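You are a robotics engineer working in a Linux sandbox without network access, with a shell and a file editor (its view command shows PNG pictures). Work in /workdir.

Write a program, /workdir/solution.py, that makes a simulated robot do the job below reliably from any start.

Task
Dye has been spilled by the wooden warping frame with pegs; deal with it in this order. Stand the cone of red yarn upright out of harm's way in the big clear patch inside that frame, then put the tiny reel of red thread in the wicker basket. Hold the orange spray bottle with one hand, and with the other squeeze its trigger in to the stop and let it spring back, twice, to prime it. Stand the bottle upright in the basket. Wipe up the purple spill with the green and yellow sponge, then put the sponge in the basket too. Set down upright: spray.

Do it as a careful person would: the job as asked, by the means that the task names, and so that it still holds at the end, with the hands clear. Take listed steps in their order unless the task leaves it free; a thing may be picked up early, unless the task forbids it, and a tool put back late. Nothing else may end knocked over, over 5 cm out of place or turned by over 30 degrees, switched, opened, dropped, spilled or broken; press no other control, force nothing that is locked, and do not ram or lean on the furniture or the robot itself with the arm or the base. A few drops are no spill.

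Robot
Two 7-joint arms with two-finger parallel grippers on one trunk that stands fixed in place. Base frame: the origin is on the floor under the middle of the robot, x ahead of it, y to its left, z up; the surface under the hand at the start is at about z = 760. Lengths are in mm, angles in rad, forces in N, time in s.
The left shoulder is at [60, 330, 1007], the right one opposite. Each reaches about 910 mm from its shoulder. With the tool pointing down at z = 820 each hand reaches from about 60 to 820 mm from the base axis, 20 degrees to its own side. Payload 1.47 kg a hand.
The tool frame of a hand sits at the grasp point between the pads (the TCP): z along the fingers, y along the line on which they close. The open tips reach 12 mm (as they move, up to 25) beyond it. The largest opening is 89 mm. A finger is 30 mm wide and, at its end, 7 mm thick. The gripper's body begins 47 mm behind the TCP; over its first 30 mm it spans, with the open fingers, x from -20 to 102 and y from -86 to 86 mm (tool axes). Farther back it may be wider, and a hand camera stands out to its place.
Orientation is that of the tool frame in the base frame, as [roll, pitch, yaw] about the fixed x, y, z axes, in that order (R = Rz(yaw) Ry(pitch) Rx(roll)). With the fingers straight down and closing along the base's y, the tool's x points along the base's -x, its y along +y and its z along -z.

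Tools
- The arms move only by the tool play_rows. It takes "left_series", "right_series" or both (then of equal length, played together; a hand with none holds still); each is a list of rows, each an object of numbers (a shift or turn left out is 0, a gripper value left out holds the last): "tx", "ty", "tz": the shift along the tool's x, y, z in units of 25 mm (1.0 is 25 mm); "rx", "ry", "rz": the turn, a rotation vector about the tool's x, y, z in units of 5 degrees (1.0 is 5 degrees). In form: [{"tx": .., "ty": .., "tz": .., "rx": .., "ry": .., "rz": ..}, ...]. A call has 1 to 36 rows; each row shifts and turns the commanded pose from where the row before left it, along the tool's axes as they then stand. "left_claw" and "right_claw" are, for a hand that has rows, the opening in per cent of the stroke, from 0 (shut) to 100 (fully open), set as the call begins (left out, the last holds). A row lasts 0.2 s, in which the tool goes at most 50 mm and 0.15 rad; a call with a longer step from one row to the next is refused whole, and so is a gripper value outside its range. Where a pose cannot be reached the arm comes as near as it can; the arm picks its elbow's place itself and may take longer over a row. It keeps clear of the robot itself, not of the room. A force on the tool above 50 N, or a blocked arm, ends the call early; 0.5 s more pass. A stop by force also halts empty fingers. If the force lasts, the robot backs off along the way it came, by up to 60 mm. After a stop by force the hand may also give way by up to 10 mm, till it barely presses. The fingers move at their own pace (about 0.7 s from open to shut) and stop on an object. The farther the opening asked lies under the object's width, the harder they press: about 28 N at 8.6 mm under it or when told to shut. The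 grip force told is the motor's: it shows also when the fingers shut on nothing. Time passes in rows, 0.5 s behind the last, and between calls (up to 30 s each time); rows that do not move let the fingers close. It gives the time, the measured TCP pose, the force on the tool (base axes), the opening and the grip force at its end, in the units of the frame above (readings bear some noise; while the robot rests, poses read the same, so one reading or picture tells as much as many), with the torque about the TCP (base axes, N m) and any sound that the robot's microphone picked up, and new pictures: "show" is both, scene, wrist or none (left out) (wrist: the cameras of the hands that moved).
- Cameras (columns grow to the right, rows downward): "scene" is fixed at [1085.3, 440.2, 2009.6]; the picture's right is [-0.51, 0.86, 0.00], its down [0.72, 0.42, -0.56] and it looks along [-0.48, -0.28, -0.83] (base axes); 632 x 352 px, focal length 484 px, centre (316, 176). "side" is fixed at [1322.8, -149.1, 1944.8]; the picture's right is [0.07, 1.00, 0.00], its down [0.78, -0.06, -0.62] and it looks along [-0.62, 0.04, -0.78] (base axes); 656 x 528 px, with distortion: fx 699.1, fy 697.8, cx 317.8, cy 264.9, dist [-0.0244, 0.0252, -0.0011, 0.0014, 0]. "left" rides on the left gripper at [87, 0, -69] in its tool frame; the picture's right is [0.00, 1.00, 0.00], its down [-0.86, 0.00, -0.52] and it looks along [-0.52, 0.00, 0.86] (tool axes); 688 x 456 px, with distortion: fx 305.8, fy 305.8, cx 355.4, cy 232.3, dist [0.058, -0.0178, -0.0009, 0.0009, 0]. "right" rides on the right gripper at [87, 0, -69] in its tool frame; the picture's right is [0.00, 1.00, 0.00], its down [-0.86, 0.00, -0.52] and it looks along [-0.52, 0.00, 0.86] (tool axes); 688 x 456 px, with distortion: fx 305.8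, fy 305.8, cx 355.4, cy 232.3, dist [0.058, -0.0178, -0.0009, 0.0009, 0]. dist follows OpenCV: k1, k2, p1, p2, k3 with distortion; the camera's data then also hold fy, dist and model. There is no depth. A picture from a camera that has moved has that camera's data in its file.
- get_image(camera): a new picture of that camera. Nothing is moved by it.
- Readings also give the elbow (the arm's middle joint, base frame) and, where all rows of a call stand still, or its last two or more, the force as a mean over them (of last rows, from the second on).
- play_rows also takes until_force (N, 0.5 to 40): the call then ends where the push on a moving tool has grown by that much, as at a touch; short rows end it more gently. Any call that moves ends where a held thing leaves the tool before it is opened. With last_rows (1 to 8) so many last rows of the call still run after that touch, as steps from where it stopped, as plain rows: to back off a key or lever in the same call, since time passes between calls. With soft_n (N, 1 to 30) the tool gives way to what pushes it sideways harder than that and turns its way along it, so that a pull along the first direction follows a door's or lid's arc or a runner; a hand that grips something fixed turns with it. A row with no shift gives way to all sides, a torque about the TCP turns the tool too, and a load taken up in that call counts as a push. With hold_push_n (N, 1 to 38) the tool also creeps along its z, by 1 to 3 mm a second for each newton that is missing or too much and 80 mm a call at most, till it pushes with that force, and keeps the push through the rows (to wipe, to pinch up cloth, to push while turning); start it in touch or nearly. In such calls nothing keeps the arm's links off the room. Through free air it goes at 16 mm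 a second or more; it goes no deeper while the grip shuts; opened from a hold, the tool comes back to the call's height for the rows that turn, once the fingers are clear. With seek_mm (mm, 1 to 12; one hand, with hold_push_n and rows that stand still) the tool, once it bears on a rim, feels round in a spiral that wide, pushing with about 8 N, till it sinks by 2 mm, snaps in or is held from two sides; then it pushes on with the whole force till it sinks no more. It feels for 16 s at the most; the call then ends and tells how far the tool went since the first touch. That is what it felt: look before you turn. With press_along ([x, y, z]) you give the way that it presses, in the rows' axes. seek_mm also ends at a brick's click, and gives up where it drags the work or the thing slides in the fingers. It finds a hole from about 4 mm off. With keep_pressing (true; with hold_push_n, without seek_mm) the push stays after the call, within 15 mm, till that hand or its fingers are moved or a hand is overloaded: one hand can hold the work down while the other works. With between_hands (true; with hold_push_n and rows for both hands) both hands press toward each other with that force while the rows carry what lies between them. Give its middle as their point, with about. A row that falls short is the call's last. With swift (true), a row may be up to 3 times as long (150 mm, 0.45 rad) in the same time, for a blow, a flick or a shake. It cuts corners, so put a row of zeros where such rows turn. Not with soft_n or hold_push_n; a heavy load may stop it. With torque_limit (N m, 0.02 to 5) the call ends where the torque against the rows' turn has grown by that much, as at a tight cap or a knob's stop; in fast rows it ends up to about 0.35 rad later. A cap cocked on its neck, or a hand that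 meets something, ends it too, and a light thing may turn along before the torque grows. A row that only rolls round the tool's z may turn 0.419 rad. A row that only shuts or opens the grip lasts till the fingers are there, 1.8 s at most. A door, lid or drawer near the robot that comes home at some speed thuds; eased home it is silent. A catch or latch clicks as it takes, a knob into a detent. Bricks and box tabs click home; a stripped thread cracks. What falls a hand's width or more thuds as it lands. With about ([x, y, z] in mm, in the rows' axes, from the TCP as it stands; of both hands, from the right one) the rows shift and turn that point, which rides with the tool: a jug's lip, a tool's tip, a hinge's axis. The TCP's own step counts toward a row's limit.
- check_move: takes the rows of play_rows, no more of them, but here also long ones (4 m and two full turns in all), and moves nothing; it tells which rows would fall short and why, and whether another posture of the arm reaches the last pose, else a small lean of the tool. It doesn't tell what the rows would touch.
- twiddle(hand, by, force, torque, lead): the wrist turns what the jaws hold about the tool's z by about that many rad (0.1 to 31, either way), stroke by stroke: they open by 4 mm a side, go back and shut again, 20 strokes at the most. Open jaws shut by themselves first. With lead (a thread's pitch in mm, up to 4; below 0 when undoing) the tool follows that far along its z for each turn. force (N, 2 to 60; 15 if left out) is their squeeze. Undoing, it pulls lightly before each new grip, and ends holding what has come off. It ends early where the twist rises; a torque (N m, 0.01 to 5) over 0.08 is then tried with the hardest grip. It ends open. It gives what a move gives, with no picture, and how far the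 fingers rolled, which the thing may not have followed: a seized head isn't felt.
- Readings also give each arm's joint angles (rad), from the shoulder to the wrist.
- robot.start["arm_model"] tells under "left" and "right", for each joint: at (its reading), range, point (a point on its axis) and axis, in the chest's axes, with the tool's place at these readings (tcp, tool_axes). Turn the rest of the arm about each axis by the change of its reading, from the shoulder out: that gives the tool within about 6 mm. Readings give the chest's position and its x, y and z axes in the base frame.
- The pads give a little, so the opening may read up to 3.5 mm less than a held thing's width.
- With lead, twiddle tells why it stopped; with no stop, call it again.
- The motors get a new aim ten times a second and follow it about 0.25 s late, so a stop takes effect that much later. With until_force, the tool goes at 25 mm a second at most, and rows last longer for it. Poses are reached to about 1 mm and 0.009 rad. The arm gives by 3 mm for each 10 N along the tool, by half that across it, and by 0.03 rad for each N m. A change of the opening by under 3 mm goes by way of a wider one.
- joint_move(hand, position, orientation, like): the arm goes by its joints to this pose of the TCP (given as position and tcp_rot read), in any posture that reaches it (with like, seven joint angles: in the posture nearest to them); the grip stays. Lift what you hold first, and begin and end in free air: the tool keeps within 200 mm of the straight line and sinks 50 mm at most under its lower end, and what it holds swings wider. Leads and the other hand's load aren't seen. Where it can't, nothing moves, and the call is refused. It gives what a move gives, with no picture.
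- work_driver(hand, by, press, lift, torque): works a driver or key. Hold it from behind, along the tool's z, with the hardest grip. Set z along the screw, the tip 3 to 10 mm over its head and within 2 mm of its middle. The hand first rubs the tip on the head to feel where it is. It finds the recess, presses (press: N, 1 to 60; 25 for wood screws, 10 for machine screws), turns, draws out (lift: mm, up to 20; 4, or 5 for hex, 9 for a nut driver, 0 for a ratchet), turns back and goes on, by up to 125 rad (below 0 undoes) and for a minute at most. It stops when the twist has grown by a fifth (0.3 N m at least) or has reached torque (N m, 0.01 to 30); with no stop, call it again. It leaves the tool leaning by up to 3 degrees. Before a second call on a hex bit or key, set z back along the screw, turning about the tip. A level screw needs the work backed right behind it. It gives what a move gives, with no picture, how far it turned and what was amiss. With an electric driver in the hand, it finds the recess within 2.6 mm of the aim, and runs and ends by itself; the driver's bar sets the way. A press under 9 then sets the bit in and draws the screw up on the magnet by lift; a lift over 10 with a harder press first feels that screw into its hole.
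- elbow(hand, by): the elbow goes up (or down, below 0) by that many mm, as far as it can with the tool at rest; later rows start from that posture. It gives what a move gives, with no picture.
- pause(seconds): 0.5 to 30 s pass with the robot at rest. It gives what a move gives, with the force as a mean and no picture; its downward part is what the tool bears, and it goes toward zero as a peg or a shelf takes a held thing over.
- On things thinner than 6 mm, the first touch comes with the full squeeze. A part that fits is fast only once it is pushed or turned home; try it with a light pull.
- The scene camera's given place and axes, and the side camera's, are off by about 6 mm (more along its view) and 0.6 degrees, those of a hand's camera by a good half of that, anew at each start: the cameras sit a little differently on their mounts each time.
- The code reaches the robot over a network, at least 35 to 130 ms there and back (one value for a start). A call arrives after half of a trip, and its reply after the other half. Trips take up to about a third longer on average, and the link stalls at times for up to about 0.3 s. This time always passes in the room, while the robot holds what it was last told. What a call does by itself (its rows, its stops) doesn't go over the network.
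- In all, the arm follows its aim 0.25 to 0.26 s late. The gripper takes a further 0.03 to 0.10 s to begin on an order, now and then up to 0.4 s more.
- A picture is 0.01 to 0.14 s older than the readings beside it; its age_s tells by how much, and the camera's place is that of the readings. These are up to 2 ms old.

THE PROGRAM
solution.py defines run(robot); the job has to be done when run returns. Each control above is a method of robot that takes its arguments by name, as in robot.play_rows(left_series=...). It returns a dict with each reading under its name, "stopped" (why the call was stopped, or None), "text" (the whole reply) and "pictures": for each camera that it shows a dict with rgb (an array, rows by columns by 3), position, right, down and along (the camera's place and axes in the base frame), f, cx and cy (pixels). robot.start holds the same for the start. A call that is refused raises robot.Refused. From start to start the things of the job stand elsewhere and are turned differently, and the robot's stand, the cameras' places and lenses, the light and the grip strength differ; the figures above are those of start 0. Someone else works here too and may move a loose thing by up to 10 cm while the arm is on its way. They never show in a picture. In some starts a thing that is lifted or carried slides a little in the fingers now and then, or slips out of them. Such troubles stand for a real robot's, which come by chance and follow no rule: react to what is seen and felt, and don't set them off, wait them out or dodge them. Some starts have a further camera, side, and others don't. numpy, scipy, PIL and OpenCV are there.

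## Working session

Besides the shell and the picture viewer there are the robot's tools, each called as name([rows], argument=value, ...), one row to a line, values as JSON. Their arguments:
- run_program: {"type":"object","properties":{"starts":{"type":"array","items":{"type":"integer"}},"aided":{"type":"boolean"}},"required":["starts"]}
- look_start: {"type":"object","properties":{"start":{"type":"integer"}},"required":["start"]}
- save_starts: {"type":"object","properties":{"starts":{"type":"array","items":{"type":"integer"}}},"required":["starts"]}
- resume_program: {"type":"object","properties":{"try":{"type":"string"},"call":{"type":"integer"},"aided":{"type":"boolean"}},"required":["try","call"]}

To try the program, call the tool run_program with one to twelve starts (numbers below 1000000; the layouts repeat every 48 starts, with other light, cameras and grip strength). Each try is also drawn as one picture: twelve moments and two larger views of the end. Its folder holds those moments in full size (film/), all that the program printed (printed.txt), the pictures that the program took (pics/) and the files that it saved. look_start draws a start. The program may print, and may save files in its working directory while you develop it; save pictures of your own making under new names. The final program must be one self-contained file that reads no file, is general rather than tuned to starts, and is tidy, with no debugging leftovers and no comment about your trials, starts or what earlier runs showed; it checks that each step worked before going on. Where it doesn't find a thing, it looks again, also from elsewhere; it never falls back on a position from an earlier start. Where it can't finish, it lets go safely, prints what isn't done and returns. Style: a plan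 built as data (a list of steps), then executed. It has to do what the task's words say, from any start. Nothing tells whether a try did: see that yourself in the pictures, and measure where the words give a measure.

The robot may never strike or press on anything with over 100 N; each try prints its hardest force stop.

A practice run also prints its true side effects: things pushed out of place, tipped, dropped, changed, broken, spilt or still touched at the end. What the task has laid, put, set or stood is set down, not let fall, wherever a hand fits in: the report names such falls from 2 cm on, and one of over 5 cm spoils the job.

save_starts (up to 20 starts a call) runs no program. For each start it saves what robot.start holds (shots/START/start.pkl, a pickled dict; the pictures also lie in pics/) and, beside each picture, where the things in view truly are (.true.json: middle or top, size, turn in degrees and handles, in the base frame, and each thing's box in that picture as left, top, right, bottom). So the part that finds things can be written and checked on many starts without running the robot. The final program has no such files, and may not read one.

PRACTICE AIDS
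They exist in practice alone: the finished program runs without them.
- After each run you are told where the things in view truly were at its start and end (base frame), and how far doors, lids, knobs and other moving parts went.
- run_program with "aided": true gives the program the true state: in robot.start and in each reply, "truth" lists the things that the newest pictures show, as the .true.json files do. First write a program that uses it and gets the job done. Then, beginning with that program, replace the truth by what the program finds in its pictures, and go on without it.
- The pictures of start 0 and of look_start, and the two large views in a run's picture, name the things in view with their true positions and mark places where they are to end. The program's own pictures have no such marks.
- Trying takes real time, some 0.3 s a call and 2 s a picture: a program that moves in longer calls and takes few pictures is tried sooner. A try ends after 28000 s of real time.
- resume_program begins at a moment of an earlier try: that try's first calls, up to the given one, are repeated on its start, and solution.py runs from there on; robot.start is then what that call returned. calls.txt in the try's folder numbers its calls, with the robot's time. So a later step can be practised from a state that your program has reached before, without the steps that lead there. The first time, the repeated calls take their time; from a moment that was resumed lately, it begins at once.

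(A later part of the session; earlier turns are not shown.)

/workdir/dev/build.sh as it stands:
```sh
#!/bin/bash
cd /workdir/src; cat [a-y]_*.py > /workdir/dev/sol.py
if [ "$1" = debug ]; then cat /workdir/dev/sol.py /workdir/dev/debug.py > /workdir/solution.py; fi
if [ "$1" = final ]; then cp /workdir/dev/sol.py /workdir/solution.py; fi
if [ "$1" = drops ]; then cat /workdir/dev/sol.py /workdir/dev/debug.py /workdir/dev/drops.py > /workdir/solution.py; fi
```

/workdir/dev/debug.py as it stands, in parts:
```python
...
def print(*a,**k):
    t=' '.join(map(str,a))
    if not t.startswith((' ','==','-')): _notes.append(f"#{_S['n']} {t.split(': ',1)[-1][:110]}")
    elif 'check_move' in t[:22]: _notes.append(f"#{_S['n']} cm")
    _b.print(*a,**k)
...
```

```bash
cd /workdir; cat src/g_room.py
```

```text
# ---------------------------------------------------------------------------------------- the room

LOOSE = (CONE, BOTTLE, BASKET, SPONGE, REEL)
TALL = (CONE, BOTTLE)
CLOSE = 380.0  # from this near, a hand's camera places things well enough to grip them
LOOKOUTS = ((400, -150), (400, 150), (400, -450), (600, -250), (600, 200), (280, 0))


class Room:
    """Where the things are, and the ways of the hands between them."""

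    def __init__(self, robot):
        self.robot = robot
        self.arms = [Arm(self, side) for side in SIDES]
        self.at = {}       # the pose in which each thing was seen last
        self.range = {}    # how far away the camera was that gave this pose
        self.seen = set()  # the things that the latest look showed
        self.fallen = set()  # the things that have fallen since they were held last, and may lean on others
        self.tried = []      # the arms and holds that had better not be tried again
        self.blocked = []    # the goals on the way to which something was met
        self.scene_error = np.zeros(2)
        self.patch = None
        self.dye = np.empty((0, 3))
        self.strokes = 0   # how often the trigger has been squeezed
        self.wipes = 0     # how often the sponge has been brought down on the spill

    def other(self, arm):
        return self.arms[arm is self.arms[0]]

    def nearest(self, point):
        return min(self.arms, key=lambda arm: np.linalg.norm(arm.shoulder - point))

    def holder(self, shape):
        return next((arm for arm in self.arms if arm.hold and arm.hold.shape is shape), None)

    def bodies(self, but=None):
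        return [(shape.obstacles, at) for shape, at in self.at.items()
                if shape is not but and not self.holder(shape)]

    def in_basket(self, point, margin=0):
        return BASKET in self.at and np.abs(placed(inverse(self.at[BASKET]), point)[:2]).max() < 75 - margin

    def floor_at(self, point):
        return TABLE + BASKET_FLOOR * self.in_basket(point)

    def drop(self, shape, at, as_if_from=CLOSE):
        """Note that a thing now rests on the floor under this pose."""
        self.at[shape] = shifted(at, Z * (self.floor_at(shape.centre(at)) - shape.heights(at).min()))
        self.range[shape] = as_if_from

    def lose(self, shape, at):
        """Note that a thing has fallen from this pose."""
        self.drop(shape, at, np.inf)
        self.fallen.add(shape)
        self.seen = set()

    # Looking

    def view(self, camera, picture=None):
        """A picture with the robot's hands and arms left out."""
        picture = picture or self.robot.get_image(camera=camera)["pictures"][camera]
        view = View(picture, near=camera != "scene")
        view.centre += 0 if view.near else self.scene_error
        return view.without([arm.hand() for arm in self.arms]
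                            + [arm.forearm() for arm in self.arms if arm.side != camera], 9 if view.near else 4)

    def align_scene(self):
        """Find by how many pixels the scene camera is off, from the things that the hands' cameras have placed."""
        view = self.view("scene")
        centre = view.centre

        def score(shift):
            view.centre = centre + shift
            return sum(view.score(shape, at) for shape, at in self.at.items() if self.range.get(shape, 0) < 700)
        self.scene_error = self.scene_error + climb(score, 2, 4, 0.5)[0]

    def look(self, *cameras, pictures=None):
        """Take pictures and bring the poses up to date. Give the views, with the loose things left out."""
        views = [self.view(camera, (pictures or {}).get(camera)) for camera in cameras]
        for arm in self.arms:
            if arm.hold and arm.side in cameras:
                self.check_hold(arm, views[cameras.index(arm.side)])
            if arm.hold:
                views = [view.without([(arm.hold.shape.parts, arm.load_at())], 12) for view in views]
        self.seen = set()
        for shape in LOOSE:
            if not self.holder(shape):
                self.locate(shape, views)
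        return [view.without([(shape.parts, self.at[shape]) for shape in self.seen], 3) for view in views]

    @staticmethod
    def check_hold(arm, view):
        """Follow a thing that has clearly moved in the fingers, by the simplest change that fits."""
        shape, fits = arm.hold.shape, arm.load_fits([view])
        now, score = max(zip(fits, (1, 1, 0.95)), key=lambda entry: entry[0][1] * entry[1])[0]
        gain = score - view.score(shape, arm.load_at())
        if gain > max(0.2 * score, 2500) and quality(shape, now, [view]) > 0.6:
            arm.note_load(now)

    def unhidden(self, shape, at, views):
        """The views without the pieces of other things that may hide a thing at this pose."""
        corners = placed(at, shape.corners)
        return [view.without([([part for part in parts
                                if part.may_hide(placed(inverse(there), corners), placed(inverse(there), view.origin))],
                               there) for parts, there in self.bodies(but=shape)], 2) for view in views]

    def locate(self, shape, views):
        """Follow a thing from where it was; if it is not there, search the views for it."""
        fits, known = [], self.at.get(shape)
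        good, fair = (0.5, 0.35) if shape is REEL else (0.75, 0.55)
        if known is not None:
            clear = self.unhidden(shape, known, views)
            if len(views) == 1 and view_range(shape, known, clear) == np.inf:
                return
            at, score = (loosen if shape.leans(known) else settle)(shape, known, clear, step=4)
            if shape is BOTTLE and (twin := settle(shape, turned_round(known), clear))[1] > 1.06 * abs(score) + 200:
                known, (at, score), self.range[shape] = twin[0], twin, np.inf
            moved = np.linalg.norm(shape.centre(at) - shape.centre(known))
            away = view_range(shape, known, clear)
            telling = (score - sum(view.score(shape, known) for view in clear) >= score * moved / shape.radius / 2
                       and (moved < 15 or quality(shape, at, clear) > quality(shape, known, clear)))
            at, moved = (at, moved) if telling else (known, 0)
            needed = fair if away > 2 * max(self.range[shape], CLOSE) else good
            if moved < np.clip(away / 30, 10, 45) and quality(shape, at, clear) > needed and not shape.leans(at):
                if telling and away < max(self.range[shape], CLOSE):
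                    self.at[shape], self.range[shape] = at, away
                self.seen.add(shape)
                return
            fits.append(at)
        others = [(other.parts, self.at[other]) for other in self.seen - {shape, BASKET}]
        rest = [view.without(others, 2) for view in views]
        found = search(shape, rest, (lambda point: TABLE) if shape is BASKET else self.floor_at)[0]
        fits += [] if found is None else [settle(shape, found, self.unhidden(shape, found, rest), step=2)[0]]
        at = max(fits, key=lambda at: self.merit(shape, at, rest), default=None)
        if at is None:
            return
        if shape in self.fallen:
            near = [view for view in self.unhidden(shape, at, rest) if view.near]
            if near and shape.leans(leaning := search_leaning(shape, at, near)[0]):
                at = max(at, leaning, key=lambda at: self.merit(shape, at, rest))
        clear = self.unhidden(shape, at, rest)
        if self.merit(shape, at, rest) > 0 and quality(shape, at, clear) > fair:
            self.at[shape], self.range[shape] = at, view_range(shape, at, clear)
            self.seen.add(shape)

    def merit(self, shape, at, views):
        """A pose's score; one that leans counts for less, and only if there is something to lean on."""
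        score = sum(view.score(shape, at) for view in self.unhidden(shape, at, views))
        if not shape.leans(at):
            return score
        propped = clearance(placed(at, thing_points(shape)), self.bodies(but=shape)) < 12
        return 0.87 * score * (propped and shape.heights(at).min() > TABLE - 12)

    def survey(self):
        """Draw the empty hands back and look with every camera."""
        for arm in self.arms:
            self.park(arm)
        return self.look("scene", *SIDES)

    def look_at(self, point, arm=None, height=400):
        """Look down on a point of the table with a hand's camera."""
        arm = arm or self.nearest(point)
        self.park(self.other(arm))
        outward = np.degrees(np.arctan2(*(point - arm.shoulder)[1::-1]))
        tools = []
        for tilt in (15, 30, 0, 45, -15, 60):
            tool = tool_pose((0, 0, 0), outward, tilt)
            ray = tool[:3, :3] @ turn(Y, -20) @ Z
            tools.append(shifted(tool, point + ray * height / ray[2] - tool[:3, :3] @ CAMERA))
        for tool in sorted(tools, key=lambda tool: max(arm.effort(tool), 6)):
            if arm.effort(tool) < np.inf and arm.reaches(self.route(arm, arm.aim, tool, arm.hold)):
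                self.travel(arm, tool)
                break
        return self.look(arm.side)

    def find(self, shape):
        """Make sure that a thing's pose is fresh, looking from more and more places."""
        if shape not in self.seen and not self.holder(shape):
            self.survey()
        last = [shape.centre(self.at[shape])[:2]] if shape in self.at else []
        for x, y in [*last, *LOOKOUTS]:
            if shape in self.seen or self.holder(shape):
                return
            self.look_at(np.array([x, y, TABLE]))
        if shape not in self.seen:
            self.at.pop(shape, None)
            raise Trouble(f"the {shape.name} is not to be seen")

    # Moving

    def route(self, arm, start, end, hold):
        """Waypoints up, across and down, just high enough to pass everything. A load stays low while it can."""
        bodies = self.bodies(but=hold and hold.shape) + [(hand_parts(89), self.other(arm).at)]
        load = placed(inverse(hold.tool), thing_points(hold.shape)) if hold else np.empty((0, 3))

        def free(tool, gap=22):
            cloud = np.vstack([arm.points(tool, round(arm.width)), placed(tool, load)])
            return cloud[:, 2].min() > TABLE + 8 and clearance(cloud, bodies) > gap

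        if hold:
            level = shifted(end, Z * (start - end)[2, 3])
            start = [start, *takewhile(free, arm.path(start, [level], 30, 15))][-1]
        near = distance(start, end) < 60 and angle(start, end) < 20
        lowest = max(start[2, 3], end[2, 3]) if near else start[2, 3] if hold else HIGH
        for gap, height in product((22, 10, 0), np.arange(lowest, max(lowest + 1, HIGH + 200), 15)):
            first, last = (shifted(at, Z * max(height - at[2, 3], 0)) for at in (start, end))
            if hold:
                first = shifted(first, Z * (last - first)[2, 3])
            if all(free(tool, gap) for tool in arm.path(first, [last], 30, 15)):
                return [start, first, last, end]
        raise Trouble(f"the {arm.side} hand has no free way")

    def travel(self, arm, end):
        """Go to a pose by a free way. A tall load goes slowly, lest it drag its foot and be levered over."""
        care = {"until_force": 4.0} if arm.hold and arm.hold.shape in TALL else {}
        if arm.move(*self.route(arm, arm.aim, end, arm.hold), **care):
            arm.shaken = True
            raise Trouble(f"the {arm.hold.shape.name} touched something on its way")

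    def park(self, arm):
        """Take an empty hand out to its side, from where its camera overlooks the table."""
        rest = tool_pose((350, arm.sign * 510, 1100), arm.sign * 90, 0)
        if not arm.hold and distance(arm.aim, rest) > 20:
            self.travel(arm, rest)
            arm.raise_elbow()
```

```bash
cd /workdir; cat src/h_carry.py
```

```text
# --------------------------------------------------------------------------- taking and setting down

RELAY_COST = 130.0
LIFT = 15.0  # how high things are carried over bare table
DRAG = 45.0  # how far the reel is dragged from what it lies against
PINCH_OPENING = 68


def cheapest(options):
    return sorted(options, key=lambda option: option[0])


def crowding(points, bodies, way=Z, spare=0.0):
    """What it costs that points come near things, here and on their way out."""
    gap = clearance(points, bodies) + spare
    if 2.5 <= gap:
        gap = min(gap, clearance(np.vstack([points + back * way for back in range(25, 180, 25)]), bodies) + spare)
    return max(25 - gap, 0) ** 2 / 8 if 2.5 <= gap else np.inf


def goals_for(room, shape, entries):
    """Those of some (pose, cost) pairs at which a thing has room, and all that look alike, as arrays.

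    The sponge is soft, so at a price it may be squeezed in.
    """
    def tightness(points):
        cost = crowding(points, bodies, spare=3) / 2
        return 80 + 2 * crowding(points, bodies, spare=13) if cost == np.inf and shape is SPONGE else cost

    bodies = room.bodies(but=shape)
    costs = np.array([cost + tightness(placed(at, thing_points(shape)))
                      + 60 * sum(distance(at, other) < 6 for other in room.blocked) for at, cost in entries])
    poses = np.array([at for at, _ in entries])[costs < np.inf, None] @ shape.alike
    return poses.reshape(-1, 4, 4), np.repeat(costs[costs < np.inf], len(shape.alike))


def ranked(room, arm, hold, goals, opening, count=1, bound=np.inf):
    """The few goals that cost least to come to with a hold, as (cost, pose)."""
    poses, costs = goals
    costs = costs + arm.strain(poses @ hold.tool)
    bodies = room.bodies(but=hold.shape)
    found = []
    for index in np.argsort(costs)[:400]:
        if costs[index] >= bound:
            break
        at = poses[index]
        cost = costs[index] + crowding(arm.points(at @ hold.tool, opening), bodies, hold.way_out(at))
        if cost < bound and hold.clears_floor(at):
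            found = cheapest([*found, (cost, at)])[:count]
            bound = found[-1][0] if len(found) == count else bound
    return found


def placing(goals, room, shape):
    """The need to set a thing down at one of some goals: a function that gives its cost for a hold."""
    poses = goals(room, shape)

    def cost(arm, hold, bound=np.inf):
        return next((cost for cost, _ in ranked(room, arm, hold, poses, hold.grip.loose, bound=bound)), np.inf)
    return cost


def picks(room, shape):
    """The ways to come to a thing, as (cost, arm, hold, its pose), the cheapest first."""
    def doubt(arm, hold):
        return 20 * sum(other is arm and tried.shape is shape and angle(tried.tool, hold.tool) < 15
                        for other, tried in room.tried)

    here = room.at[shape] @ shape.alike, np.zeros(len(shape.alike))
    return cheapest((cost + hold.grip.cost + doubt(arm, hold), arm, hold, at)
                    for arm in room.arms for hold in holds_of(shape)
                    for cost, at in ranked(room, arm, hold, here, hold.grip.opening))


def ways_to_take(room, shape, need):
    """The cheapest few ways to take a thing for a need, as (cost, arm, hold, its pose)."""
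    ways = []
    for cost, arm, hold, at in picks(room, shape):
        bound = min([way[0] + 10 for way in ways], default=np.inf)
        if cost < bound and not hold.grip.sideways and (later := need(arm, hold, bound - cost)) < np.inf:
            ways.append((cost + later, arm, hold, at))
    return cheapest(ways)[:6]


def can_take(room, arm, hold, at, *then):
    """Ask the robot whether the arm reaches a thing, and some poses after it."""
    room.park(room.other(arm))
    return arm.reaches([*room.route(arm, arm.aim, hold.clear_of(at), None), at @ hold.tool, *then])


def come_to(room, arm, hold, at):
    """Come down on a thing, following it in the pictures; tell whether it was still there."""
    shape, tool, way = hold.shape, at @ hold.tool, hold.way_out(at)
    room.travel(arm, hold.clear_of(at))
    for look, back in enumerate((45, 0, 0)):
        room.look(arm.side)
        now = min(room.at[shape] @ shape.alike @ hold.tool, key=lambda other: angle(other, tool))
        if distance(now, tool) > (25 if back else 10) or angle(now, tool) > 15 or not (look or shape in room.seen):
            return False
        tool = now
        if back:
            arm.move(shifted(tool, way * ((arm.aim - tool)[:3, 3] @ way)))
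        if distance(arm.at, shifted(tool, way * back)) > 2.5:
            arm.feel(shifted(tool, way * back))
    return True


def take(room, arm, hold, at):
    """Close on a thing. If it is not between the fingers, the hand draws back empty."""
    room.park(room.other(arm))
    arm.fingers(hold.grip.opening)
    if come_to(room, arm, hold, at):
        arm.fingers(hold.grip.squeeze)
        if arm.grips(hold.grip):
            arm.hold, arm.snags, arm.shaken = hold, 0, False
            room.fallen.discard(hold.shape)
            return
        arm.fingers(hold.grip.opening)
        room.seen = set()
    room.tried.append((arm, hold))
    back_off(arm, hold.way_out(at))


def back_off(arm, way):
    arm.move(shifted(arm.aim, way * (max(HIGH - arm.aim[2, 3], 0) if way[2] > 0.7 else 60)), stride=15)


def above(room, arm, at):
    """The lowest pose of the tool over a goal in which the hand and its load are well clear."""
    hold, bodies = arm.hold, room.bodies()
    cloud = np.vstack([arm.points(at @ hold.tool, round(arm.width)), placed(at, thing_points(hold.shape))])
    rise = max([LIFT] + [rise + 15 for rise in range(0, 250, 15) if clearance(cloud + rise * Z, bodies) < 22])
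    return shifted(at @ hold.tool, rise * Z)


def set_down(room, arm, goals):
    """Carry what an arm holds to the best of the goals, lower it till it touches, and leave it there."""
    shape = arm.hold.shape

    def first_in_reach(options):
        return next((at for _, at in options if arm.reaches(
            [*room.route(arm, arm.aim, above(room, arm, at), arm.hold), at @ arm.hold.tool, arm.hold.clear_of(at)])), None)

    room.park(room.other(arm))
    for look in range(4):
        poses, costs = goals(room, shape)
        detour = np.linalg.norm((poses - arm.load_at())[:, :2] * (15, 15, 15, 0.3), axis=(1, 2))
        options = ranked(room, arm, arm.hold, (poses, costs + detour * (1 if look else 0.2)), arm.hold.grip.loose, 4)
        if (at := first_in_reach(options)) is None:
            arm.raise_elbow()
            at = first_in_reach(options)
        if at is None:
            arm.snags += 1
            raise Trouble(f"there is no way to set the {shape.name} down")
        over = above(room, arm, at)
        there = look and distance(arm.aim, over) < 30 and angle(arm.aim, over) < 20
        room.travel(arm, over)
        if there:
            break
        room.look(arm.side)
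    lower(room, arm, at)


def lower(room, arm, at):
    """Lower what an arm holds toward a pose till it touches, or till the fingers could not open, and leave it."""
    shape, over, tool = arm.hold.shape, arm.aim, at @ arm.hold.tool
    height = shape.heights(at).min() - room.floor_at(shape.centre(at))
    hand, bodies = arm.points(tool, arm.hold.grip.loose), room.bodies()
    depth = next((depth for depth in np.arange(0, height - 8, 2) if clearance(hand - depth * Z, bodies) < 0),
                 height + 20)
    if over[2, 3] < tool[2, 3] + 25 or not arm.move(shifted(tool, LIFT * Z), stride=5, until_force=4.0):
        arm.move(shifted(tool, -depth * Z), stride=2, until_force=3.0)
    if arm.at[2, 3] > tool[2, 3] + 18:
        room.blocked.append(at)
        arm.snags += 1
        arm.move(over, stride=10)
        raise Trouble(f"the {shape.name} met something on its way down")
    room.drop(shape, at)
    leave(room, arm)
    room.look(arm.side)


def let_down(room, arm):
    """Lower what an arm holds right where it is till it touches, and leave it."""
    shape = arm.hold.shape
    arm.move(shifted(arm.aim, Z * (TABLE - 20 - shape.heights(arm.load_at()).min())), stride=3, until_force=3.0)
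    room.drop(shape, arm.load_at())
    leave(room, arm)


def leave(room, arm):
    """Open the fingers as far as there is room and draw back. A sponge that clings to them is gripped anew."""
    shape, grip, down = arm.hold.shape, arm.hold.grip, arm.aim
    way, bodies = arm.hold.way_out(room.at[shape]), room.bodies()
    opening = max(opening for opening in (grip.loose, (grip.loose + grip.opening) // 2, grip.opening)
                  if opening == grip.loose or crowding(arm.points(down, opening), bodies, way) < 45)
    arm.let_go(opening)
    for _ in range(3 * (shape is SPONGE)):
        arm.move(shifted(down, 55 * Z), stride=8)
        views = room.unhidden(shape, room.at[shape], [room.view(arm.side)])
        if max((0, 12, 32, 44), key=lambda rise: settle(shape, shifted(room.at[shape], rise * Z), views)[1]) < 30:
            break
        arm.move(shifted(down, -8 * Z), stride=5, until_force=8.0)
        arm.fingers(grip.width + 6)
        arm.fingers(opening)
    back_off(arm, way)


def on_table(room, shape):
    """Goals on free table in front of the frame, where both hands can reach."""
    entries, bodies = [], room.bodies(but=shape)
    for x, y in product(range(-290, -100, 30), range(-210, 241, 30)):
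        spot = placed(room.at[FRAME], np.array([x, y, 0]))
        if not (np.linalg.norm(room.dye - spot, axis=1) < 55).any():
            cost = np.hypot(x + 220, spot[1]) / 6 + FAR - clearance(spot + ring(30, 75), bodies)
            entries += [(shape.resting(spot, heading, rest), cost + 20 * index)
                        for index, rest in enumerate(shape.rests[:2 if shape is SPONGE else 1])
                        for heading in ([0] if shape.spins(rest) else range(0, shape.period, 30))]
    if not shape.leans(room.at[shape]) and (shape not in TALL or upright(room, shape)):
        entries.append((room.at[shape], 400 if room.holder(shape) else np.inf))
    poses, costs = goals_for(room, shape, entries)
    plain = [hold for hold in holds_of(shape) if abs(hold.tool[2, 2]) > 0.9]
    reach = [np.min([arm.strain(poses @ hold.tool) for hold in plain], axis=0) for arm in room.arms]
    return poses, costs + np.minimum(sum(reach), 200)


def upright(room, shape):
    return slant(room.at[shape][:3, 2]) < 8


def raisings(room, arm, hold, at):
    """The ways to stand a lying thing up with its foot on the table, as (cost, its poses), the easiest first."""
    shape, bodies = hold.shape, room.bodies(but=hold.shape)
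    hinge, shares = unit(np.cross(at[:3, 2], Z)), np.linspace(0, 1, 13)
    options = []
    for yaw, x, y in product(range(-120, 121, 30), (0, -50, 50, 100), (0, -60, 60)):
        poses = [pose(at[:3, 3] + share * np.array([x, y, 0]),
                      turn(Z, share * yaw) @ turn(hinge, share * slant(at[:3, 2])) @ at[:3, :3]) for share in shares]
        poses = np.array([shifted(at, Z * (TABLE + 2 - shape.heights(at).min())) for at in poses])
        tool = poses[-1] @ hold.tool
        wrist = placed(tool, -WRIST_BEHIND * Z)
        cost = (arm.effort(poses @ hold.tool).max() + slant(-tool[:3, 2]) + abs(yaw) / 10 + np.hypot(x, y) / 8
                + max(330 - np.hypot(*wrist[:2]), 0) / 4 + max(room.at[FRAME][0, 3] - 280 - poses[-1, 0, 3], 0))
        options.append((cost, poses))
    for cost, poses in takewhile(lambda option: option[0] < np.inf, cheapest(options)):
        hand = [arm.points(at @ hold.tool, hold.grip.loose) for at in poses[1:]]
        gap = min(clearance(np.vstack(hand + [hand[-1] + 60 * hold.way_out(poses[-1])]), bodies),
                  *[clearance(placed(at, thing_points(shape)), bodies) + 100 * (1 - share) ** 4
                    for at, share in zip(poses, shares)])
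        if gap > 8:
            yield cost + (FAR - gap) ** 2 / 8, poses


def stand_up(room, shape):
    """Try the best way to stand up a thing that lies on the table; tell whether there was one."""
    if upright(room, shape) or shape.leans(room.at[shape]) or shape not in TALL:
        return False
    ways = [(cost + later, arm, hold, at, poses) for cost, arm, hold, at in picks(room, shape)[:20]
            for later, poses in islice(raisings(room, arm, hold, at), 3)]
    for _, arm, hold, at, poses in cheapest(ways):
        if can_take(room, arm, hold, at, *poses[1:] @ hold.tool):
            take(room, arm, hold, at)
            if arm.hold:
                room.tried.append((arm, hold))
                tip_up(room, arm)
            return True
    return False


def tip_up(room, arm):
    """Stand up the lying thing that an arm has gripped. Where the arm cannot, it lays it down again."""
    hold, lying = arm.hold, arm.load_at()
    options = cheapest(islice(raisings(room, arm, hold, lying), 20))
    poses = next((poses for _, poses in options if arm.reaches(poses[1:] @ hold.tool)), lying[None])
    tools = poses @ hold.tool
    try:
        arm.move(*tools, stride=10)
    except Trouble:
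        if not arm.hold:
            raise
        arm.move(*tools[np.argmin([angle(tool, arm.at) for tool in tools])::-1], stride=10)
        poses = [lying]
    lower(room, arm, poses[-1])


def take_for(room, shape, need):
    """Try the best way to take a thing for a need; tell whether there was one."""
    for _, arm, hold, at in ways_to_take(room, shape, need):
        if can_take(room, arm, hold, at):
            take(room, arm, hold, at)
            if arm.hold:
                arm.move(shifted(arm.aim, (LIFT + 2) * Z), stride=6)
            return True
    return False


def pinches(room, shape):
    """Ways to close on a small thing anyhow and drag it back, as (cost, arm, the tool's pose, the way back)."""
    at, bodies = room.at[shape], room.bodies(but=shape)
    options = []
    for arm, heading, tilt, short in product(room.arms, range(0, 360, 15), (20, 35, 50, 65), (0, 6, 12)):
        way = turn(Z, heading) @ -X
        tool = tool_pose(shape.centre(at) + short * way, heading, tilt) @ pose(-15 * Z)
        tool = shifted(tool, Z * max(TABLE + 4 - placed(tool, hand_points(26))[:, 2].min(), 0))
        if (cost := arm.strain(tool) + 2 * short) < np.inf:
            hand = arm.points(tool, PINCH_OPENING)
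            cost += crowding(np.vstack([hand, placed(at, thing_points(shape))]) + DRAG * way, bodies)
            gap = min(clearance(hand + share * DRAG * way, bodies) for share in (0, 0.5))
            if gap > 0 and cost < np.inf:
                options.append((cost + 3 * max(10 - gap, 0), arm, tool, way))
    return cheapest(options)


def drag_clear(room, shape):
    """Try to drag the reel away from what it has rolled against; tell whether there was a way."""
    for _, arm, tool, way in pinches(room, shape)[:6] if shape is REEL else ():
        middle, before = shape.centre(room.at[shape]), shifted(tool, DRAG * way)
        room.park(room.other(arm))
        if arm.reaches([*room.route(arm, arm.aim, before, None), tool]):
            arm.fingers(PINCH_OPENING)
            room.travel(arm, shifted(before, 30 * Z))
            room.look(arm.side)
            if np.linalg.norm(shift := (shape.centre(room.at[shape]) - middle) * (1, 1, 0)) < 15:
                arm.feel(shifted(before, shift))
                arm.move(shifted(tool, shift), stride=4, until_force=4.0)
                arm.fingers(0)
                arm.move(shifted(before, shift + 2 * Z), stride=3)
                arm.fingers(PINCH_OPENING)
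            back_off(arm, Z)
            room.look(arm.side)
            return True
    return False


def fetch(room, shape, need):
    """Get a thing into a hand in a way that meets a need, by way of the table if it must; give the arm."""
    for _ in range(4):
        if not room.holder(shape):
            room.find(shape)
            if not (stand_up(room, shape) or take_for(room, shape, need(room, shape))
                    or take_for(room, shape, placing(on_table, room, shape)) or drag_clear(room, shape)):
                raise Trouble(f"there is no way to take the {shape.name}")
        if arm := room.holder(shape):
            if arm.snags < 2 and need(room, shape)(arm, arm.hold) < np.inf:
                return arm
            set_down(room, arm, on_table)
    raise Trouble(f"the {shape.name} could not be taken")
```

```bash
cd /workdir; cat src/i_steps.py src/j_plan.py; cat dev/debug.py
```

```text
# ------------------------------------------------------------------------------------- the places

# The basket just takes all three things. Along the diagonal from the bottle's corner:
BOTTLE_OUT, SPONGE_OUT, REEL_ASIDE = 51.0, -23.0, 56.0
SPONGE_SEATS = ((7, 0), (14, 0), (25, 0), (40, 0), *product((7, 14), (8, -8)), *product((14,), (20, -20)))  # height, tilt


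def in_patch(room, shape):
    """Goals in the clear patch of the frame."""
    return goals_for(room, shape, [(shifted(pose(room.patch), -X * nearer), nearer * 2) for nearer in (0, 10, 20)])


def diagonals(room):
    """Frames on the basket's floor with x toward each corner, and what the sponge would cost with the bottle there."""
    arm = room.nearest(room.at[BASKET][:3, 3])
    reel = [(REEL.obstacles, room.at[REEL])] if REEL in room.at and not room.holder(REEL) else []
    for corner in range(45, 360, 90):
        frame = room.at[BASKET] @ pose(BASKET_FLOOR * Z, turn(Z, corner))
        tool = frame @ tool_pose((SPONGE_OUT - 7, 0, 50), 180, 0)
        cost = 2 * arm.strain(tool) + crowding(arm.points(tool, 74), [(FRAME.obstacles, room.at[FRAME])])
        sponge = placed(frame @ pose((SPONGE_OUT, 0, 12)), thing_points(SPONGE))
        yield frame, min(cost, 300.0) + 200 * (clearance(np.vstack([arm.points(tool, 74), sponge]), reel) < 0)


def in_basket(room, shape):
    """Goals in the basket that leave room for what is still to come."""
    entries = []
    for frame, later in diagonals(room):
        if shape is REEL:
            entries += [(frame @ REEL.resting(np.array([along, side * (REEL_ASIDE - short)]), heading, rest, 0),
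                         later + 3 * short + along / 2 + 30 * (rest is not REEL.rests[0]))
                        for side, short, along, rest in product((1, -1), (0, 6, 12, 24), (0, 10), REEL.rests)
                        for heading in ([0] if REEL.spins(rest) else (0, 45, 90, 135))]
        elif shape is BOTTLE:
            entries += [(frame @ pose((BOTTLE_OUT - short, aside, 0), turn(Z, heading)), later + 6 * short)
                        for short, aside, heading in product((0, 3, 8, 16), (0, -5, 5), (90, -90))]
        else:
            entries += [(frame @ SPONGE.resting(np.array([SPONGE_OUT + along, aside]), heading, turn(Y, tilt) @ rest, lift),
                         (lift - 7) * (1 if lift < 20 else 4) + abs(tilt) * 1.5)
                        for along, aside, heading, (lift, tilt), rest in product(
                            (0, -3, 3, -7, 7), (0, -5, 5), (0, -12, 12), SPONGE_SEATS, SPONGE.rests[:2])]
    return goals_for(room, shape, entries)


def stands_in_patch(room, shape):
    return upright(room, shape) and np.linalg.norm((room.at[shape][:3, 3] - room.patch)[:2]) < 45


def lies_in_basket(room, shape):
    return room.in_basket(shape.centre(room.at[shape]), margin=8)


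def stands_in_basket(room, shape):
    return upright(room, shape) and lies_in_basket(room, shape)


# -------------------------------------------------------------------------------------- the steps

STROKES = 2
TRIGGER_FREE = 78.0  # an opening that lets the trigger all the way out
WIPE_PUSH = 6.0


def get_bearings(room):
    """Find the things, the frame with its clear patch, and the spill."""
    views = room.look("scene", *SIDES, pictures=room.robot.start["pictures"]) + room.survey()
    room.at[FRAME] = search_frame(views)
    for lookout in ((120, 60, 0), (120, -100, 0), (220, 0, 0)):
        views += room.look_at(placed(room.at[FRAME], np.array(lookout)))
        room.at[FRAME] = search_frame(views)
        room.patch, free = clear_patch(room.at[FRAME], views)
        room.dye = spill_in(room, [view for view in views if view.near])
        if quality(FRAME, room.at[FRAME], views) > 0.35 and free > 60:
            room.align_scene()
            return
    raise Trouble("the frame and its clear patch are not to be seen")


def spill_in(room, views):
    x, y = room.at[FRAME][:2, 3]
    return dye_in(views, (x - 330, x - 30), (y - 330, y + 330))


def put(room, shape, goals, is_there):
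    room.find(BASKET)
    if not room.holder(shape):
        room.find(shape)
    if room.holder(shape) or not is_there(room, shape):
        set_down(room, fetch(room, shape, partial(placing, goals)), goals)
        room.find(shape)
        if not is_there(room, shape):
            raise Trouble(f"the {shape.name} is not where it was put")


def confirm(room, *placings):
    """Look everything over, and put back what is out of place. The reel may lie hidden in the basket."""
    room.survey()
    seen = room.seen
    room.find(BASKET)
    room.look_at(room.at[BASKET][:3, 3], height=350)
    seen = seen | room.seen
    for shape, goals, is_there in placings:
        if not (is_there(room, shape) if shape in seen else shape is REEL and not room.holder(REEL)):
            put(room, shape, goals, is_there)


def at_trigger(at, arm, ahead=10.5):
    """The level pose, camera beneath, in which an arm's fingers lie round the bottle's neck and trigger."""
    side = np.sign(at[:3, 1] @ (arm.shoulder - at[:3, 3]))
    return at @ tool_pose((ahead, 0, 157), 90 * side, -90)


def priming_places(room, arm, hold):
    """Poses just over the table in which one arm holds the bottle for the other, as (cost, pose)."""
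    other, bodies = room.other(arm), room.bodies(but=BOTTLE)
    places = []
    for x, y, lift, heading in product((360, 400, 440), (0, 50, 100), (LIFT, 60), (0, 180)):
        at = pose((x, other.sign * y, TABLE + lift), turn(Z, heading))
        tool = at_trigger(at, other)
        gap = min(clearance(other.points(tool @ pose(-back * Z), 89), bodies) for back in (0, 90, 170))
        cost = (arm.strain(at @ hold.tool) + other.effort(tool) + crowding(placed(at, thing_points(BOTTLE)), bodies)
                + 5 * (30 - gap) + np.hypot(x - 400, y - 80) / 10 + lift / 3)
        if gap > 12 and cost < np.inf:
            places.append((cost, at))
    return cheapest(places)


def priming(room, shape):
    """The need to hold the bottle for the other hand, and to stand it in the basket afterwards."""
    into_basket = placing(in_basket, room, shape)

    def cost(arm, hold, bound=np.inf):
        if slant(-hold.tool[:3, 2]) > 35 or arm is not room.nearest(room.at[BASKET][:3, 3]):
            return np.inf
        return next((cost + into_basket(arm, hold, bound) for cost, _ in priming_places(room, arm, hold)), np.inf)
    return cost


def prime(room, shape):
    if room.strokes == STROKES:
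        return
    room.find(BASKET)
    holder = fetch(room, shape, priming)
    arm = room.other(holder)
    room.park(arm)
    room.travel(holder, priming_places(room, holder, holder.hold)[0][1] @ holder.hold.tool)
    arm.fingers(89)
    ready = at_trigger(holder.load_at(), arm, 14) @ pose(-90 * Z)
    aside = ready @ pose(-80 * Z)
    arm.move(shifted(aside, Z * (arm.aim[2, 3] - aside[2, 3])), aside, ready)
    seen = sight(room, holder, arm)
    slide = placed(seen, holder.hold.tool[:3, 3]) - holder.at[:3, 3]
    camera_error = slide - np.clip(slide, -4, 4)  # a longer slide would have been felt
    holder.note_load(at := shifted(seen, -camera_error))
    try:
        arm.move(at_trigger(at, arm, 14) @ pose(-60 * Z), stride=15)
        arm.feel(at_trigger(at, arm, 14))
        arm.move(at_trigger(at, arm), stride=3)
        while room.strokes < STROKES:
            stroke(room, holder, arm)
    except Trouble:
        holder.snags = 2
        raise
    finally:
        arm.fingers(89)
        arm.move(ready, stride=12)
        if holder.hold:
            holder.note_load(shifted(sight(room, holder, arm), -camera_error))
        arm.move(aside, shifted(aside, 170 * Z))
        room.park(arm)


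def sight(room, holder, arm):
    """Where the bottle seems to sit in the holder's fingers, seen from the side."""
    views = [room.view(arm.side)]
    at = holder.load_fits(views)[-1][0]
    return at if quality(BOTTLE, at, views) > 0.3 else holder.load_at()


def stroke(room, holder, arm):
    """Squeeze the trigger till it clicks at its stop, and let it spring back."""
    holder.check_grip()
    arm.fingers(0)
    clicked = arm.clicked
    room.strokes += clicked
    holder.check_grip()
    arm.fingers(TRIGGER_FREE)
    room.robot.pause(seconds=1.0)
    if not clicked:
        raise Trouble("the trigger did not go to its stop")


def lanes(dye, heading, rest):
    """The sponge's poses at the ends of overlapping lanes that run across its length over the dye."""
    axes = turn(Z, heading)
    low, high = (dye @ axes).min(0), (dye @ axes).max(0)
    spread = max(high[0] - low[0] - 45, 10)
    middles = (low[0] + high[0]) / 2 + np.linspace(-spread, spread, int(spread / 32) + 2) / 2
    return np.array([SPONGE.resting(axes @ (x, y, 0), heading, rest) for index, x in enumerate(middles)
                     for y in (low[1] - 18, high[1] + 18)[::(-1) ** index]])


def best_lanes(room, arm, hold):
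    """The cheapest lanes over the dye for a hold, as (cost, the tool's poses)."""
    rest, bodies = SPONGE.rests[int(hold.tool[2, 2] > 0)], room.bodies(but=SPONGE)
    options = []
    for heading in range(0, 360, 30):
        ends = lanes(room.dye, heading, rest)
        cost = arm.strain(ends @ hold.tool).max() + len(ends)
        if cost < np.inf:
            cost += crowding(np.vstack([np.vstack([arm.points(at @ hold.tool, 41), placed(at, SPONGE.corners)])
                                        for at in ends[[0, 1, -2, -1]]]), bodies)
        options.append((cost, ends @ hold.tool))
    return min(options, key=lambda option: option[0])


def wiping(room, shape):
    """The need to wipe with the sponge, and if it can be to put it in the basket with the same hold."""
    into_basket = placing(in_basket, room, shape)

    def cost(arm, hold, bound=np.inf):
        first = best_lanes(room, arm, hold)[0]
        return first + min(into_basket(arm, hold, RELAY_COST), RELAY_COST) if first < bound else np.inf
    return cost


def look_for_dye(room, middle, arm=None):
    views = room.look_at(middle, arm, height=290 if arm else 400)
    room.dye = spill_in(room, views + room.look(room.other(arm or room.nearest(middle)).side))


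def wipe(room, shape):
    if not room.wipes and not room.holder(shape):
        look_for_dye(room, room.dye.mean(0) if len(room.dye) else placed(room.at[FRAME], -170 * X))
    if not len(room.dye):
        raise Trouble("the spill is not to be seen")
    room.find(BASKET)
    middle = room.dye.mean(0)
    for _ in range(4):
        arm = fetch(room, shape, wiping)
        room.park(room.other(arm))
        first, *ends = best_lanes(room, arm, arm.hold)[1]
        room.travel(arm, shifted(first, 30 * Z))
        room.wipes += 1
        if not arm.move(shifted(first, -20 * Z), stride=3, until_force=3.0):
            raise Trouble("the sponge did not touch the table")
        ends = [shifted(end, Z * (arm.aim[2, 3] - end[2, 3])) for end in [*ends, *ends[-2::-1], first]]
        for end in ends:
            arm.move(shifted(end, Z * (arm.aim[2, 3] - end[2, 3])), stride=10, hold_push_n=WIPE_PUSH,
                     press_along=[float(value) for value in -arm.aim[2, :3]])
        arm.move(shifted(arm.aim, 40 * Z), stride=10)
        look_for_dye(room, middle, arm)
        if len(room.dye) * CELL ** 2 < 20:
            return
    raise Trouble("dye is left on the table")


# --------------------------------------------------------------------------------------- the plan

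ATTEMPTS = 12

CONE_IN_PATCH = (CONE, in_patch, stands_in_patch)
REEL_IN_BASKET = (REEL, in_basket, lies_in_basket)
BOTTLE_IN_BASKET = (BOTTLE, in_basket, stands_in_basket)
SPONGE_IN_BASKET = (SPONGE, in_basket, lies_in_basket)

PLAN = [
    ("find the things, the frame and the spill", get_bearings),
    ("stand the cone of red yarn in the frame's clear patch", put, *CONE_IN_PATCH),
    ("put the reel of red thread in the basket", put, *REEL_IN_BASKET),
    ("prime the spray bottle", prime, BOTTLE),
    ("stand the spray bottle in the basket", put, *BOTTLE_IN_BASKET),
    ("wipe up the spill", wipe, SPONGE),
    ("put the sponge in the basket", put, *SPONGE_IN_BASKET),
    ("see that all is still in place", confirm, CONE_IN_PATCH, REEL_IN_BASKET, BOTTLE_IN_BASKET, SPONGE_IN_BASKET),
]


def steady(room, arm):
    """Set a shaken load down, to grip it anew, if it is upright and just over the table; else lift it clear."""
    at, arm.shaken = arm.load_at(), False
    if arm.hold.shape.heights(at).min() < TABLE + 30 and slant(at[:3, 2]) < 8:
        let_down(room, arm)
    else:
        arm.move(shifted(arm.aim, LIFT * Z), stride=5)


def recover(room):
    """Free the hands and look at everything anew."""
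    for arm in sorted(room.arms, key=lambda arm: bool(arm.hold)):
        with suppress(Trouble):
            if arm.hold and arm.shaken:
                steady(room, arm)
            elif not arm.hold and arm.at[2, 3] < HIGH:
                arm.fingers(max(arm.width, 55))
                back_off(arm, Z)
    if BASKET in room.at and not any(arm.hold for arm in room.arms):
        room.look_at(room.at[BASKET][:3, 3], height=350)
    room.survey()


def carry_out(room, text, action, *details):
    for attempt in range(ATTEMPTS):
        try:
            if attempt:
                recover(room)
            action(room, *details)
            return True
        except (Trouble, room.robot.Refused) as trouble:
            print(f"{text}: {trouble}")
    return False


def withdraw(room):
    """Set down whatever is still held, on free table or else right where it is, and take the hands away."""
    for arm in room.arms:
        with suppress(Trouble, room.robot.Refused):
            if arm.hold:
                set_down(room, arm, on_table)
        with suppress(Trouble, room.robot.Refused):
            if arm.hold:
                let_down(room, arm)
            room.park(arm)


def run(robot):
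    room = Room(robot)
    done = len(list(takewhile(lambda step: carry_out(room, *step), PLAN)))
    withdraw(room)
    print("Not done: " + "; ".join(text for text, *_ in PLAN[done:]) if PLAN[done:] else "The job is done.")


# ======================================================================== DEV ONLY
import time as _time, traceback as _tb, sys as _sys
_plain_run = run
_MAX = 520
import builtins as _b
_notes=[]
def print(*a,**k):
    t=' '.join(map(str,a))
    if not t.startswith((' ','==','-')): _notes.append(f"#{_S['n']} {t.split(': ',1)[-1][:110]}")
    elif 'check_move' in t[:22]: _notes.append(f"#{_S['n']} cm")
    _b.print(*a,**k)
_S = {"truth": {}, "n": 0, "clock": 0, "pics": 0, "looks": []}
def _true_poses(tr):
    out={}
    def c(n): return np.array(tr[n]['centre'],float)
    def up(shape,n,add=0):
        if n in tr and tr[n].get('tilt',0)<3:
            ax=turn(Z,tr[n]['yaw']+add); out[shape]=pose(c(n)-ax@shape.middle,ax)
    up(CONE,'small yarn cone'); up(REEL,'thread spool'); up(BASKET,'wicker basket'); up(BOTTLE,'stain remover spray',180)
    if 'sponge' in tr and 'corners' in tr['sponge']:
        k=np.array(tr['sponge']['corners'])[:,:2]; e=[k[1]-k[0],k[2]-k[1]]; e=max(e,key=np.linalg.norm)
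        ax=turn(Z,np.degrees(np.arctan2(e[1],e[0]))); out[SPONGE]=pose(c('sponge')-ax@SPONGE.middle,ax)
    return out
_NAMES={CONE:'small yarn cone',REEL:'thread spool',BASKET:'wicker basket',BOTTLE:'stain remover spray',SPONGE:'sponge'}
def _r(v,n=0): return np.round(np.asarray(v,float),n).tolist() if n else np.round(np.asarray(v,float)).astype(int).tolist()
class _Log:
    def __init__(s, robot):
        s._r=robot; s.start=robot.start; s.Refused=robot.Refused
        _S['truth']={t['name']:t for t in robot.start.get('truth') or []}
    def __getattr__(s, name):
        f=getattr(s._r,name)
        def call(**k):
            who=' <'.join(fr.name for fr in _tb.extract_stack()[-2:-6:-1] if fr.name not in ('play','<genexpr>','<listcomp>','w'))
            try: r=f(**k)
            except s.Refused as e:
                print('   REFUSED',name,e); raise
            _S['n']+=1
            if _S['n']>_MAX: raise RuntimeError('too many calls')
            if r.get('truth'): _S['truth'].update({t['name']:t for t in r['truth']}); _S['fresh']=list(_S.get('fresh',[]))+[t['name'] for t in r['truth']]
            _S['pics']+=name=='get_image'
            if name=='play_rows':
                for h in SIDES:
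                    if h+'_series' in k:
                        ax=Rotation.from_euler('xyz',r[h+'_tcp_rot']).as_matrix()
                        o={a:(b if not isinstance(b,float) else round(b,1)) for a,b in k.items() if 'series' not in a and a!='press_along'}
                        print(f"  #{_S['n']} t={r.get('clock',0):.0f} {h[0]} {len(k[h+'_series'])}r {o or ''} at {_r(r[h+'_position'])} tilt {slant(-ax[:,2]):.0f} w {r[h+'_gripper_width']:.1f} g {r[h+'_grasp_force']:.0f} F {_r(r[h+'_contact_force'],1)} el {_r(r[h+'_elbow'])} [{who}]", ('STOP '+str(r['stopped'])[:110].replace('the force on the tool changed by as much as was asked; the commanded pose now lies on the row','touch')) if r['stopped'] else '', ' '.join(l for l in r['text'].split('\n') if 'sound' in l or 'heard' in l or 'microph' in l))
            elif name=='check_move':
                if 'every row is in reach' not in r['text']: print(f"  #{_S['n']} check_move",r['text'][:400])
            elif name=='elbow': print(f"  #{_S['n']} elbow {k} -> {_r(r[k['hand']+'_elbow'])}",r['stopped'] or '')
            elif name=='get_image': print(f"  #{_S['n']} image {k['camera']} [{who}]")
            return r
        return call
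_look=Room.look
def _dlook(room,*cams,**k):
    before={s:a for s,a in room.at.items()}; holds=[a.hold for a in room.arms]
    rec=dict(range={s.name:a for s,a in room.range.items()},cams=cams,start=bool(k),first=_S['pics'],before={s.name:a for s,a in before.items()},arms=[(a.at,a.width,a.elbow,a.hold and (a.hold.shape.name,a.hold.shape.grips.index(a.hold.grip),a.hold.tool)) for a in room.arms])
    t=_time.process_time(); v=_look(room,*cams,**k)
    rec['truth']=dict(_S['truth']); rec['fresh']=set(_S.pop('fresh',())); rec['n']=_S['n']; _S['looks'].append(rec)
    T=_true_poses(_S['truth']); out=[]
    for s in LOOSE:
        arm=room.holder(s)
        if arm or s in room.seen:
            at=arm.load_at() if arm else room.at[s]; c=s.centre(at)
            txt=f"{s.name.split()[0 if s is not BOTTLE and s is not BASKET else 1]}{'*' if arm else ''}{_r(c)}"
            if slant(at[:3,2])>3: txt+=f" sl{slant(at[:3,2]):.0f}"
            tt=_S['truth'].get(_NAMES[s])
            if tt and 'centre' in tt:
                txt+=f" e{_r(c-np.array(tt['centre']))}"
                if tt.get('tilt',0)>2: txt+=f" Tsl{tt['tilt']:.0f}"
            if s in T and len(s.alike)<5 and slant(at[:3,2])<3:
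                d=np.degrees(np.arctan2(at[1,0],at[0,0])-np.arctan2(T[s][1,0],T[s][0,0])); txt+=f" a{(d+s.period/2)%s.period-s.period/2:.0f}"
            out.append(txt)
    print(f"     look {cams} {_time.process_time()-t:.1f}s:", '; '.join(out), 'HOLD CHANGED' if holds!=[a.hold for a in room.arms] else '', _S.pop('gain',''))
    return v
Room.look=_dlook
_nl=Arm.note_load
def _dnl(arm,now):
    at=arm.load_at(); sh=arm.hold.shape
    print(f"     refit d{_r(sh.centre(now)-sh.centre(at))} a{angle(now,at):.0f}")
    _nl(arm,now)
Arm.note_load=_dnl
_carry=carry_out
def carry_out(room,text,*a):
    print('==',text); t=_time.process_time(); r=_carry(room,text,*a)
    print('   done' if r else '   FAILED', f'cpu {_time.process_time()-t:.0f}s', 'dye',len(room.dye)*4, 'patch',room.patch is not None and _r(room.patch))
    return r
def run(robot):
    try: _plain_run(_Log(robot))
    except Exception as e: print('CRASH',repr(e),' <'.join(f'{fr.name}:{fr.lineno}' for fr in _tb.extract_tb(e.__traceback__)[::-1]))
    import pickle; pickle.dump(_S['looks'],open('looks.pkl','wb'))
    _b.print('-'*2560); _b.print(' | '.join(_notes)[:900])
```

```bash
cd /workdir; awk 'length>120 {print FILENAME":"FNR": "length": "$0}' src/*.py; bash dev/build.sh; python3 -m pyflakes dev/sol.py 2>&1 | head; python3 - <<'E'
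import ast,re,collections
s=open('/workdir/dev/sol.py').read()
t=ast.parse(s)
names=collections.Counter(re.findall(r'[A-Za-z_]\w*',s))
for n in ast.walk(t):
    if isinstance(n,(ast.FunctionDef,ast.ClassDef)) and names[n.name]<2: print('unused',n.name)
    if isinstance(n,ast.Assign):
        for x in ast.walk(n):
            if isinstance(x,ast.Name) and isinstance(x.ctx,ast.Store) and names[x.id]<2: print('unused var',x.id)
            if isinstance(x,ast.Attribute) and isinstance(x.ctx,ast.Store) and names[x.attr]<2: print('unused attr',x.attr)
    if isinstance(n,(ast.Import,ast.ImportFrom)):
        for a in n.names:
            if names[a.asname or a.name]<2: print('unused import',a.name)
E
cat dev/ed.py; cat dev/msum.sh; cat dev/lg.sh; python3 --version
```

```text
src/b_shapes.py:141: 121:              + [Grip((0, 0, 21.5), (0, 1, 0), 16.5 + abs(lean - 90) / 5, 26, opening, 40, leans=(lean, -lean), cost=cost)
src/c_vision.py:111: 121:             self.evidences[colour] = (0.5 if colour in PALE else 1.0) * (-match if colour == "halo" else match - against)
src/h_carry.py:142: 123:             [*room.route(arm, arm.aim, above(room, arm, at), arm.hold), at @ arm.hold.tool, arm.hold.clear_of(at)])), None)
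src/i_steps.py:5: 122: SPONGE_SEATS = ((7, 0), (14, 0), (25, 0), (40, 0), *product((7, 14), (8, -8)), *product((14,), (20, -20)))  # height, tilt
src/i_steps.py:38: 124:             entries += [(frame @ SPONGE.resting(np.array([SPONGE_OUT + along, aside]), heading, turn(Y, tilt) @ rest, lift),
python3.13: No module named pyflakes
def sub(f,a,b,c=1):
    f='/workdir/src/'+f+('' if f.endswith('.py') else '.py'); s=open(f).read(); assert s.count(a)>=1,(f,a); open(f,'w').write(s.replace(a,b) if c==0 else s.replace(a,b,c))
def between(f,a,b,new):
    f='/workdir/src/'+f+('' if f.endswith('.py') else '.py'); s=open(f).read(); i=s.index(a); j=s.index(b,i+1) if b else len(s); open(f,'w').write(s[:i]+new+s[j:])
cat m0.txt m1.txt | grep -v "job is done" | sed -E 's/takes //g; s/\.0//g; s/calls [0-9]+ rows [0-9]+ pics [0-9]+//; s/\[\[.*\], \[(.*)\]\]/[\1]/; s/,0,(5|26|7)\)/)/g; s/, / /g; s/ at \[[^]]*\]//g' | cut -c1-150
#!/bin/bash
# lg.sh run from to width
grep -v " image " /workdir/runs/$1/printed.txt | grep -v "^-----" | sed -e 's/ el \[[^]]*\]//' -e "s/'until_force'/uf/" -e "s/'left_claw'\|'right_claw'/claw/" | awk -v a=${2:-0} -v b=${3:-9999} '{ if (match($0,/^  #[0-9]+/)) n=substr($0,4,RLENGTH-3)+0; if (n>=a && n<=b) print }' | sed -E "s, <[a-z_]+\],],; s,STOP stopped in row ([0-9]+) .[a-z]+ hand.: the force on the tool ch.*,TOUCH\1,; s/, /,/g; s/ +/ /g" | cut -c1-${4:-220}
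Python 3.13.15
```

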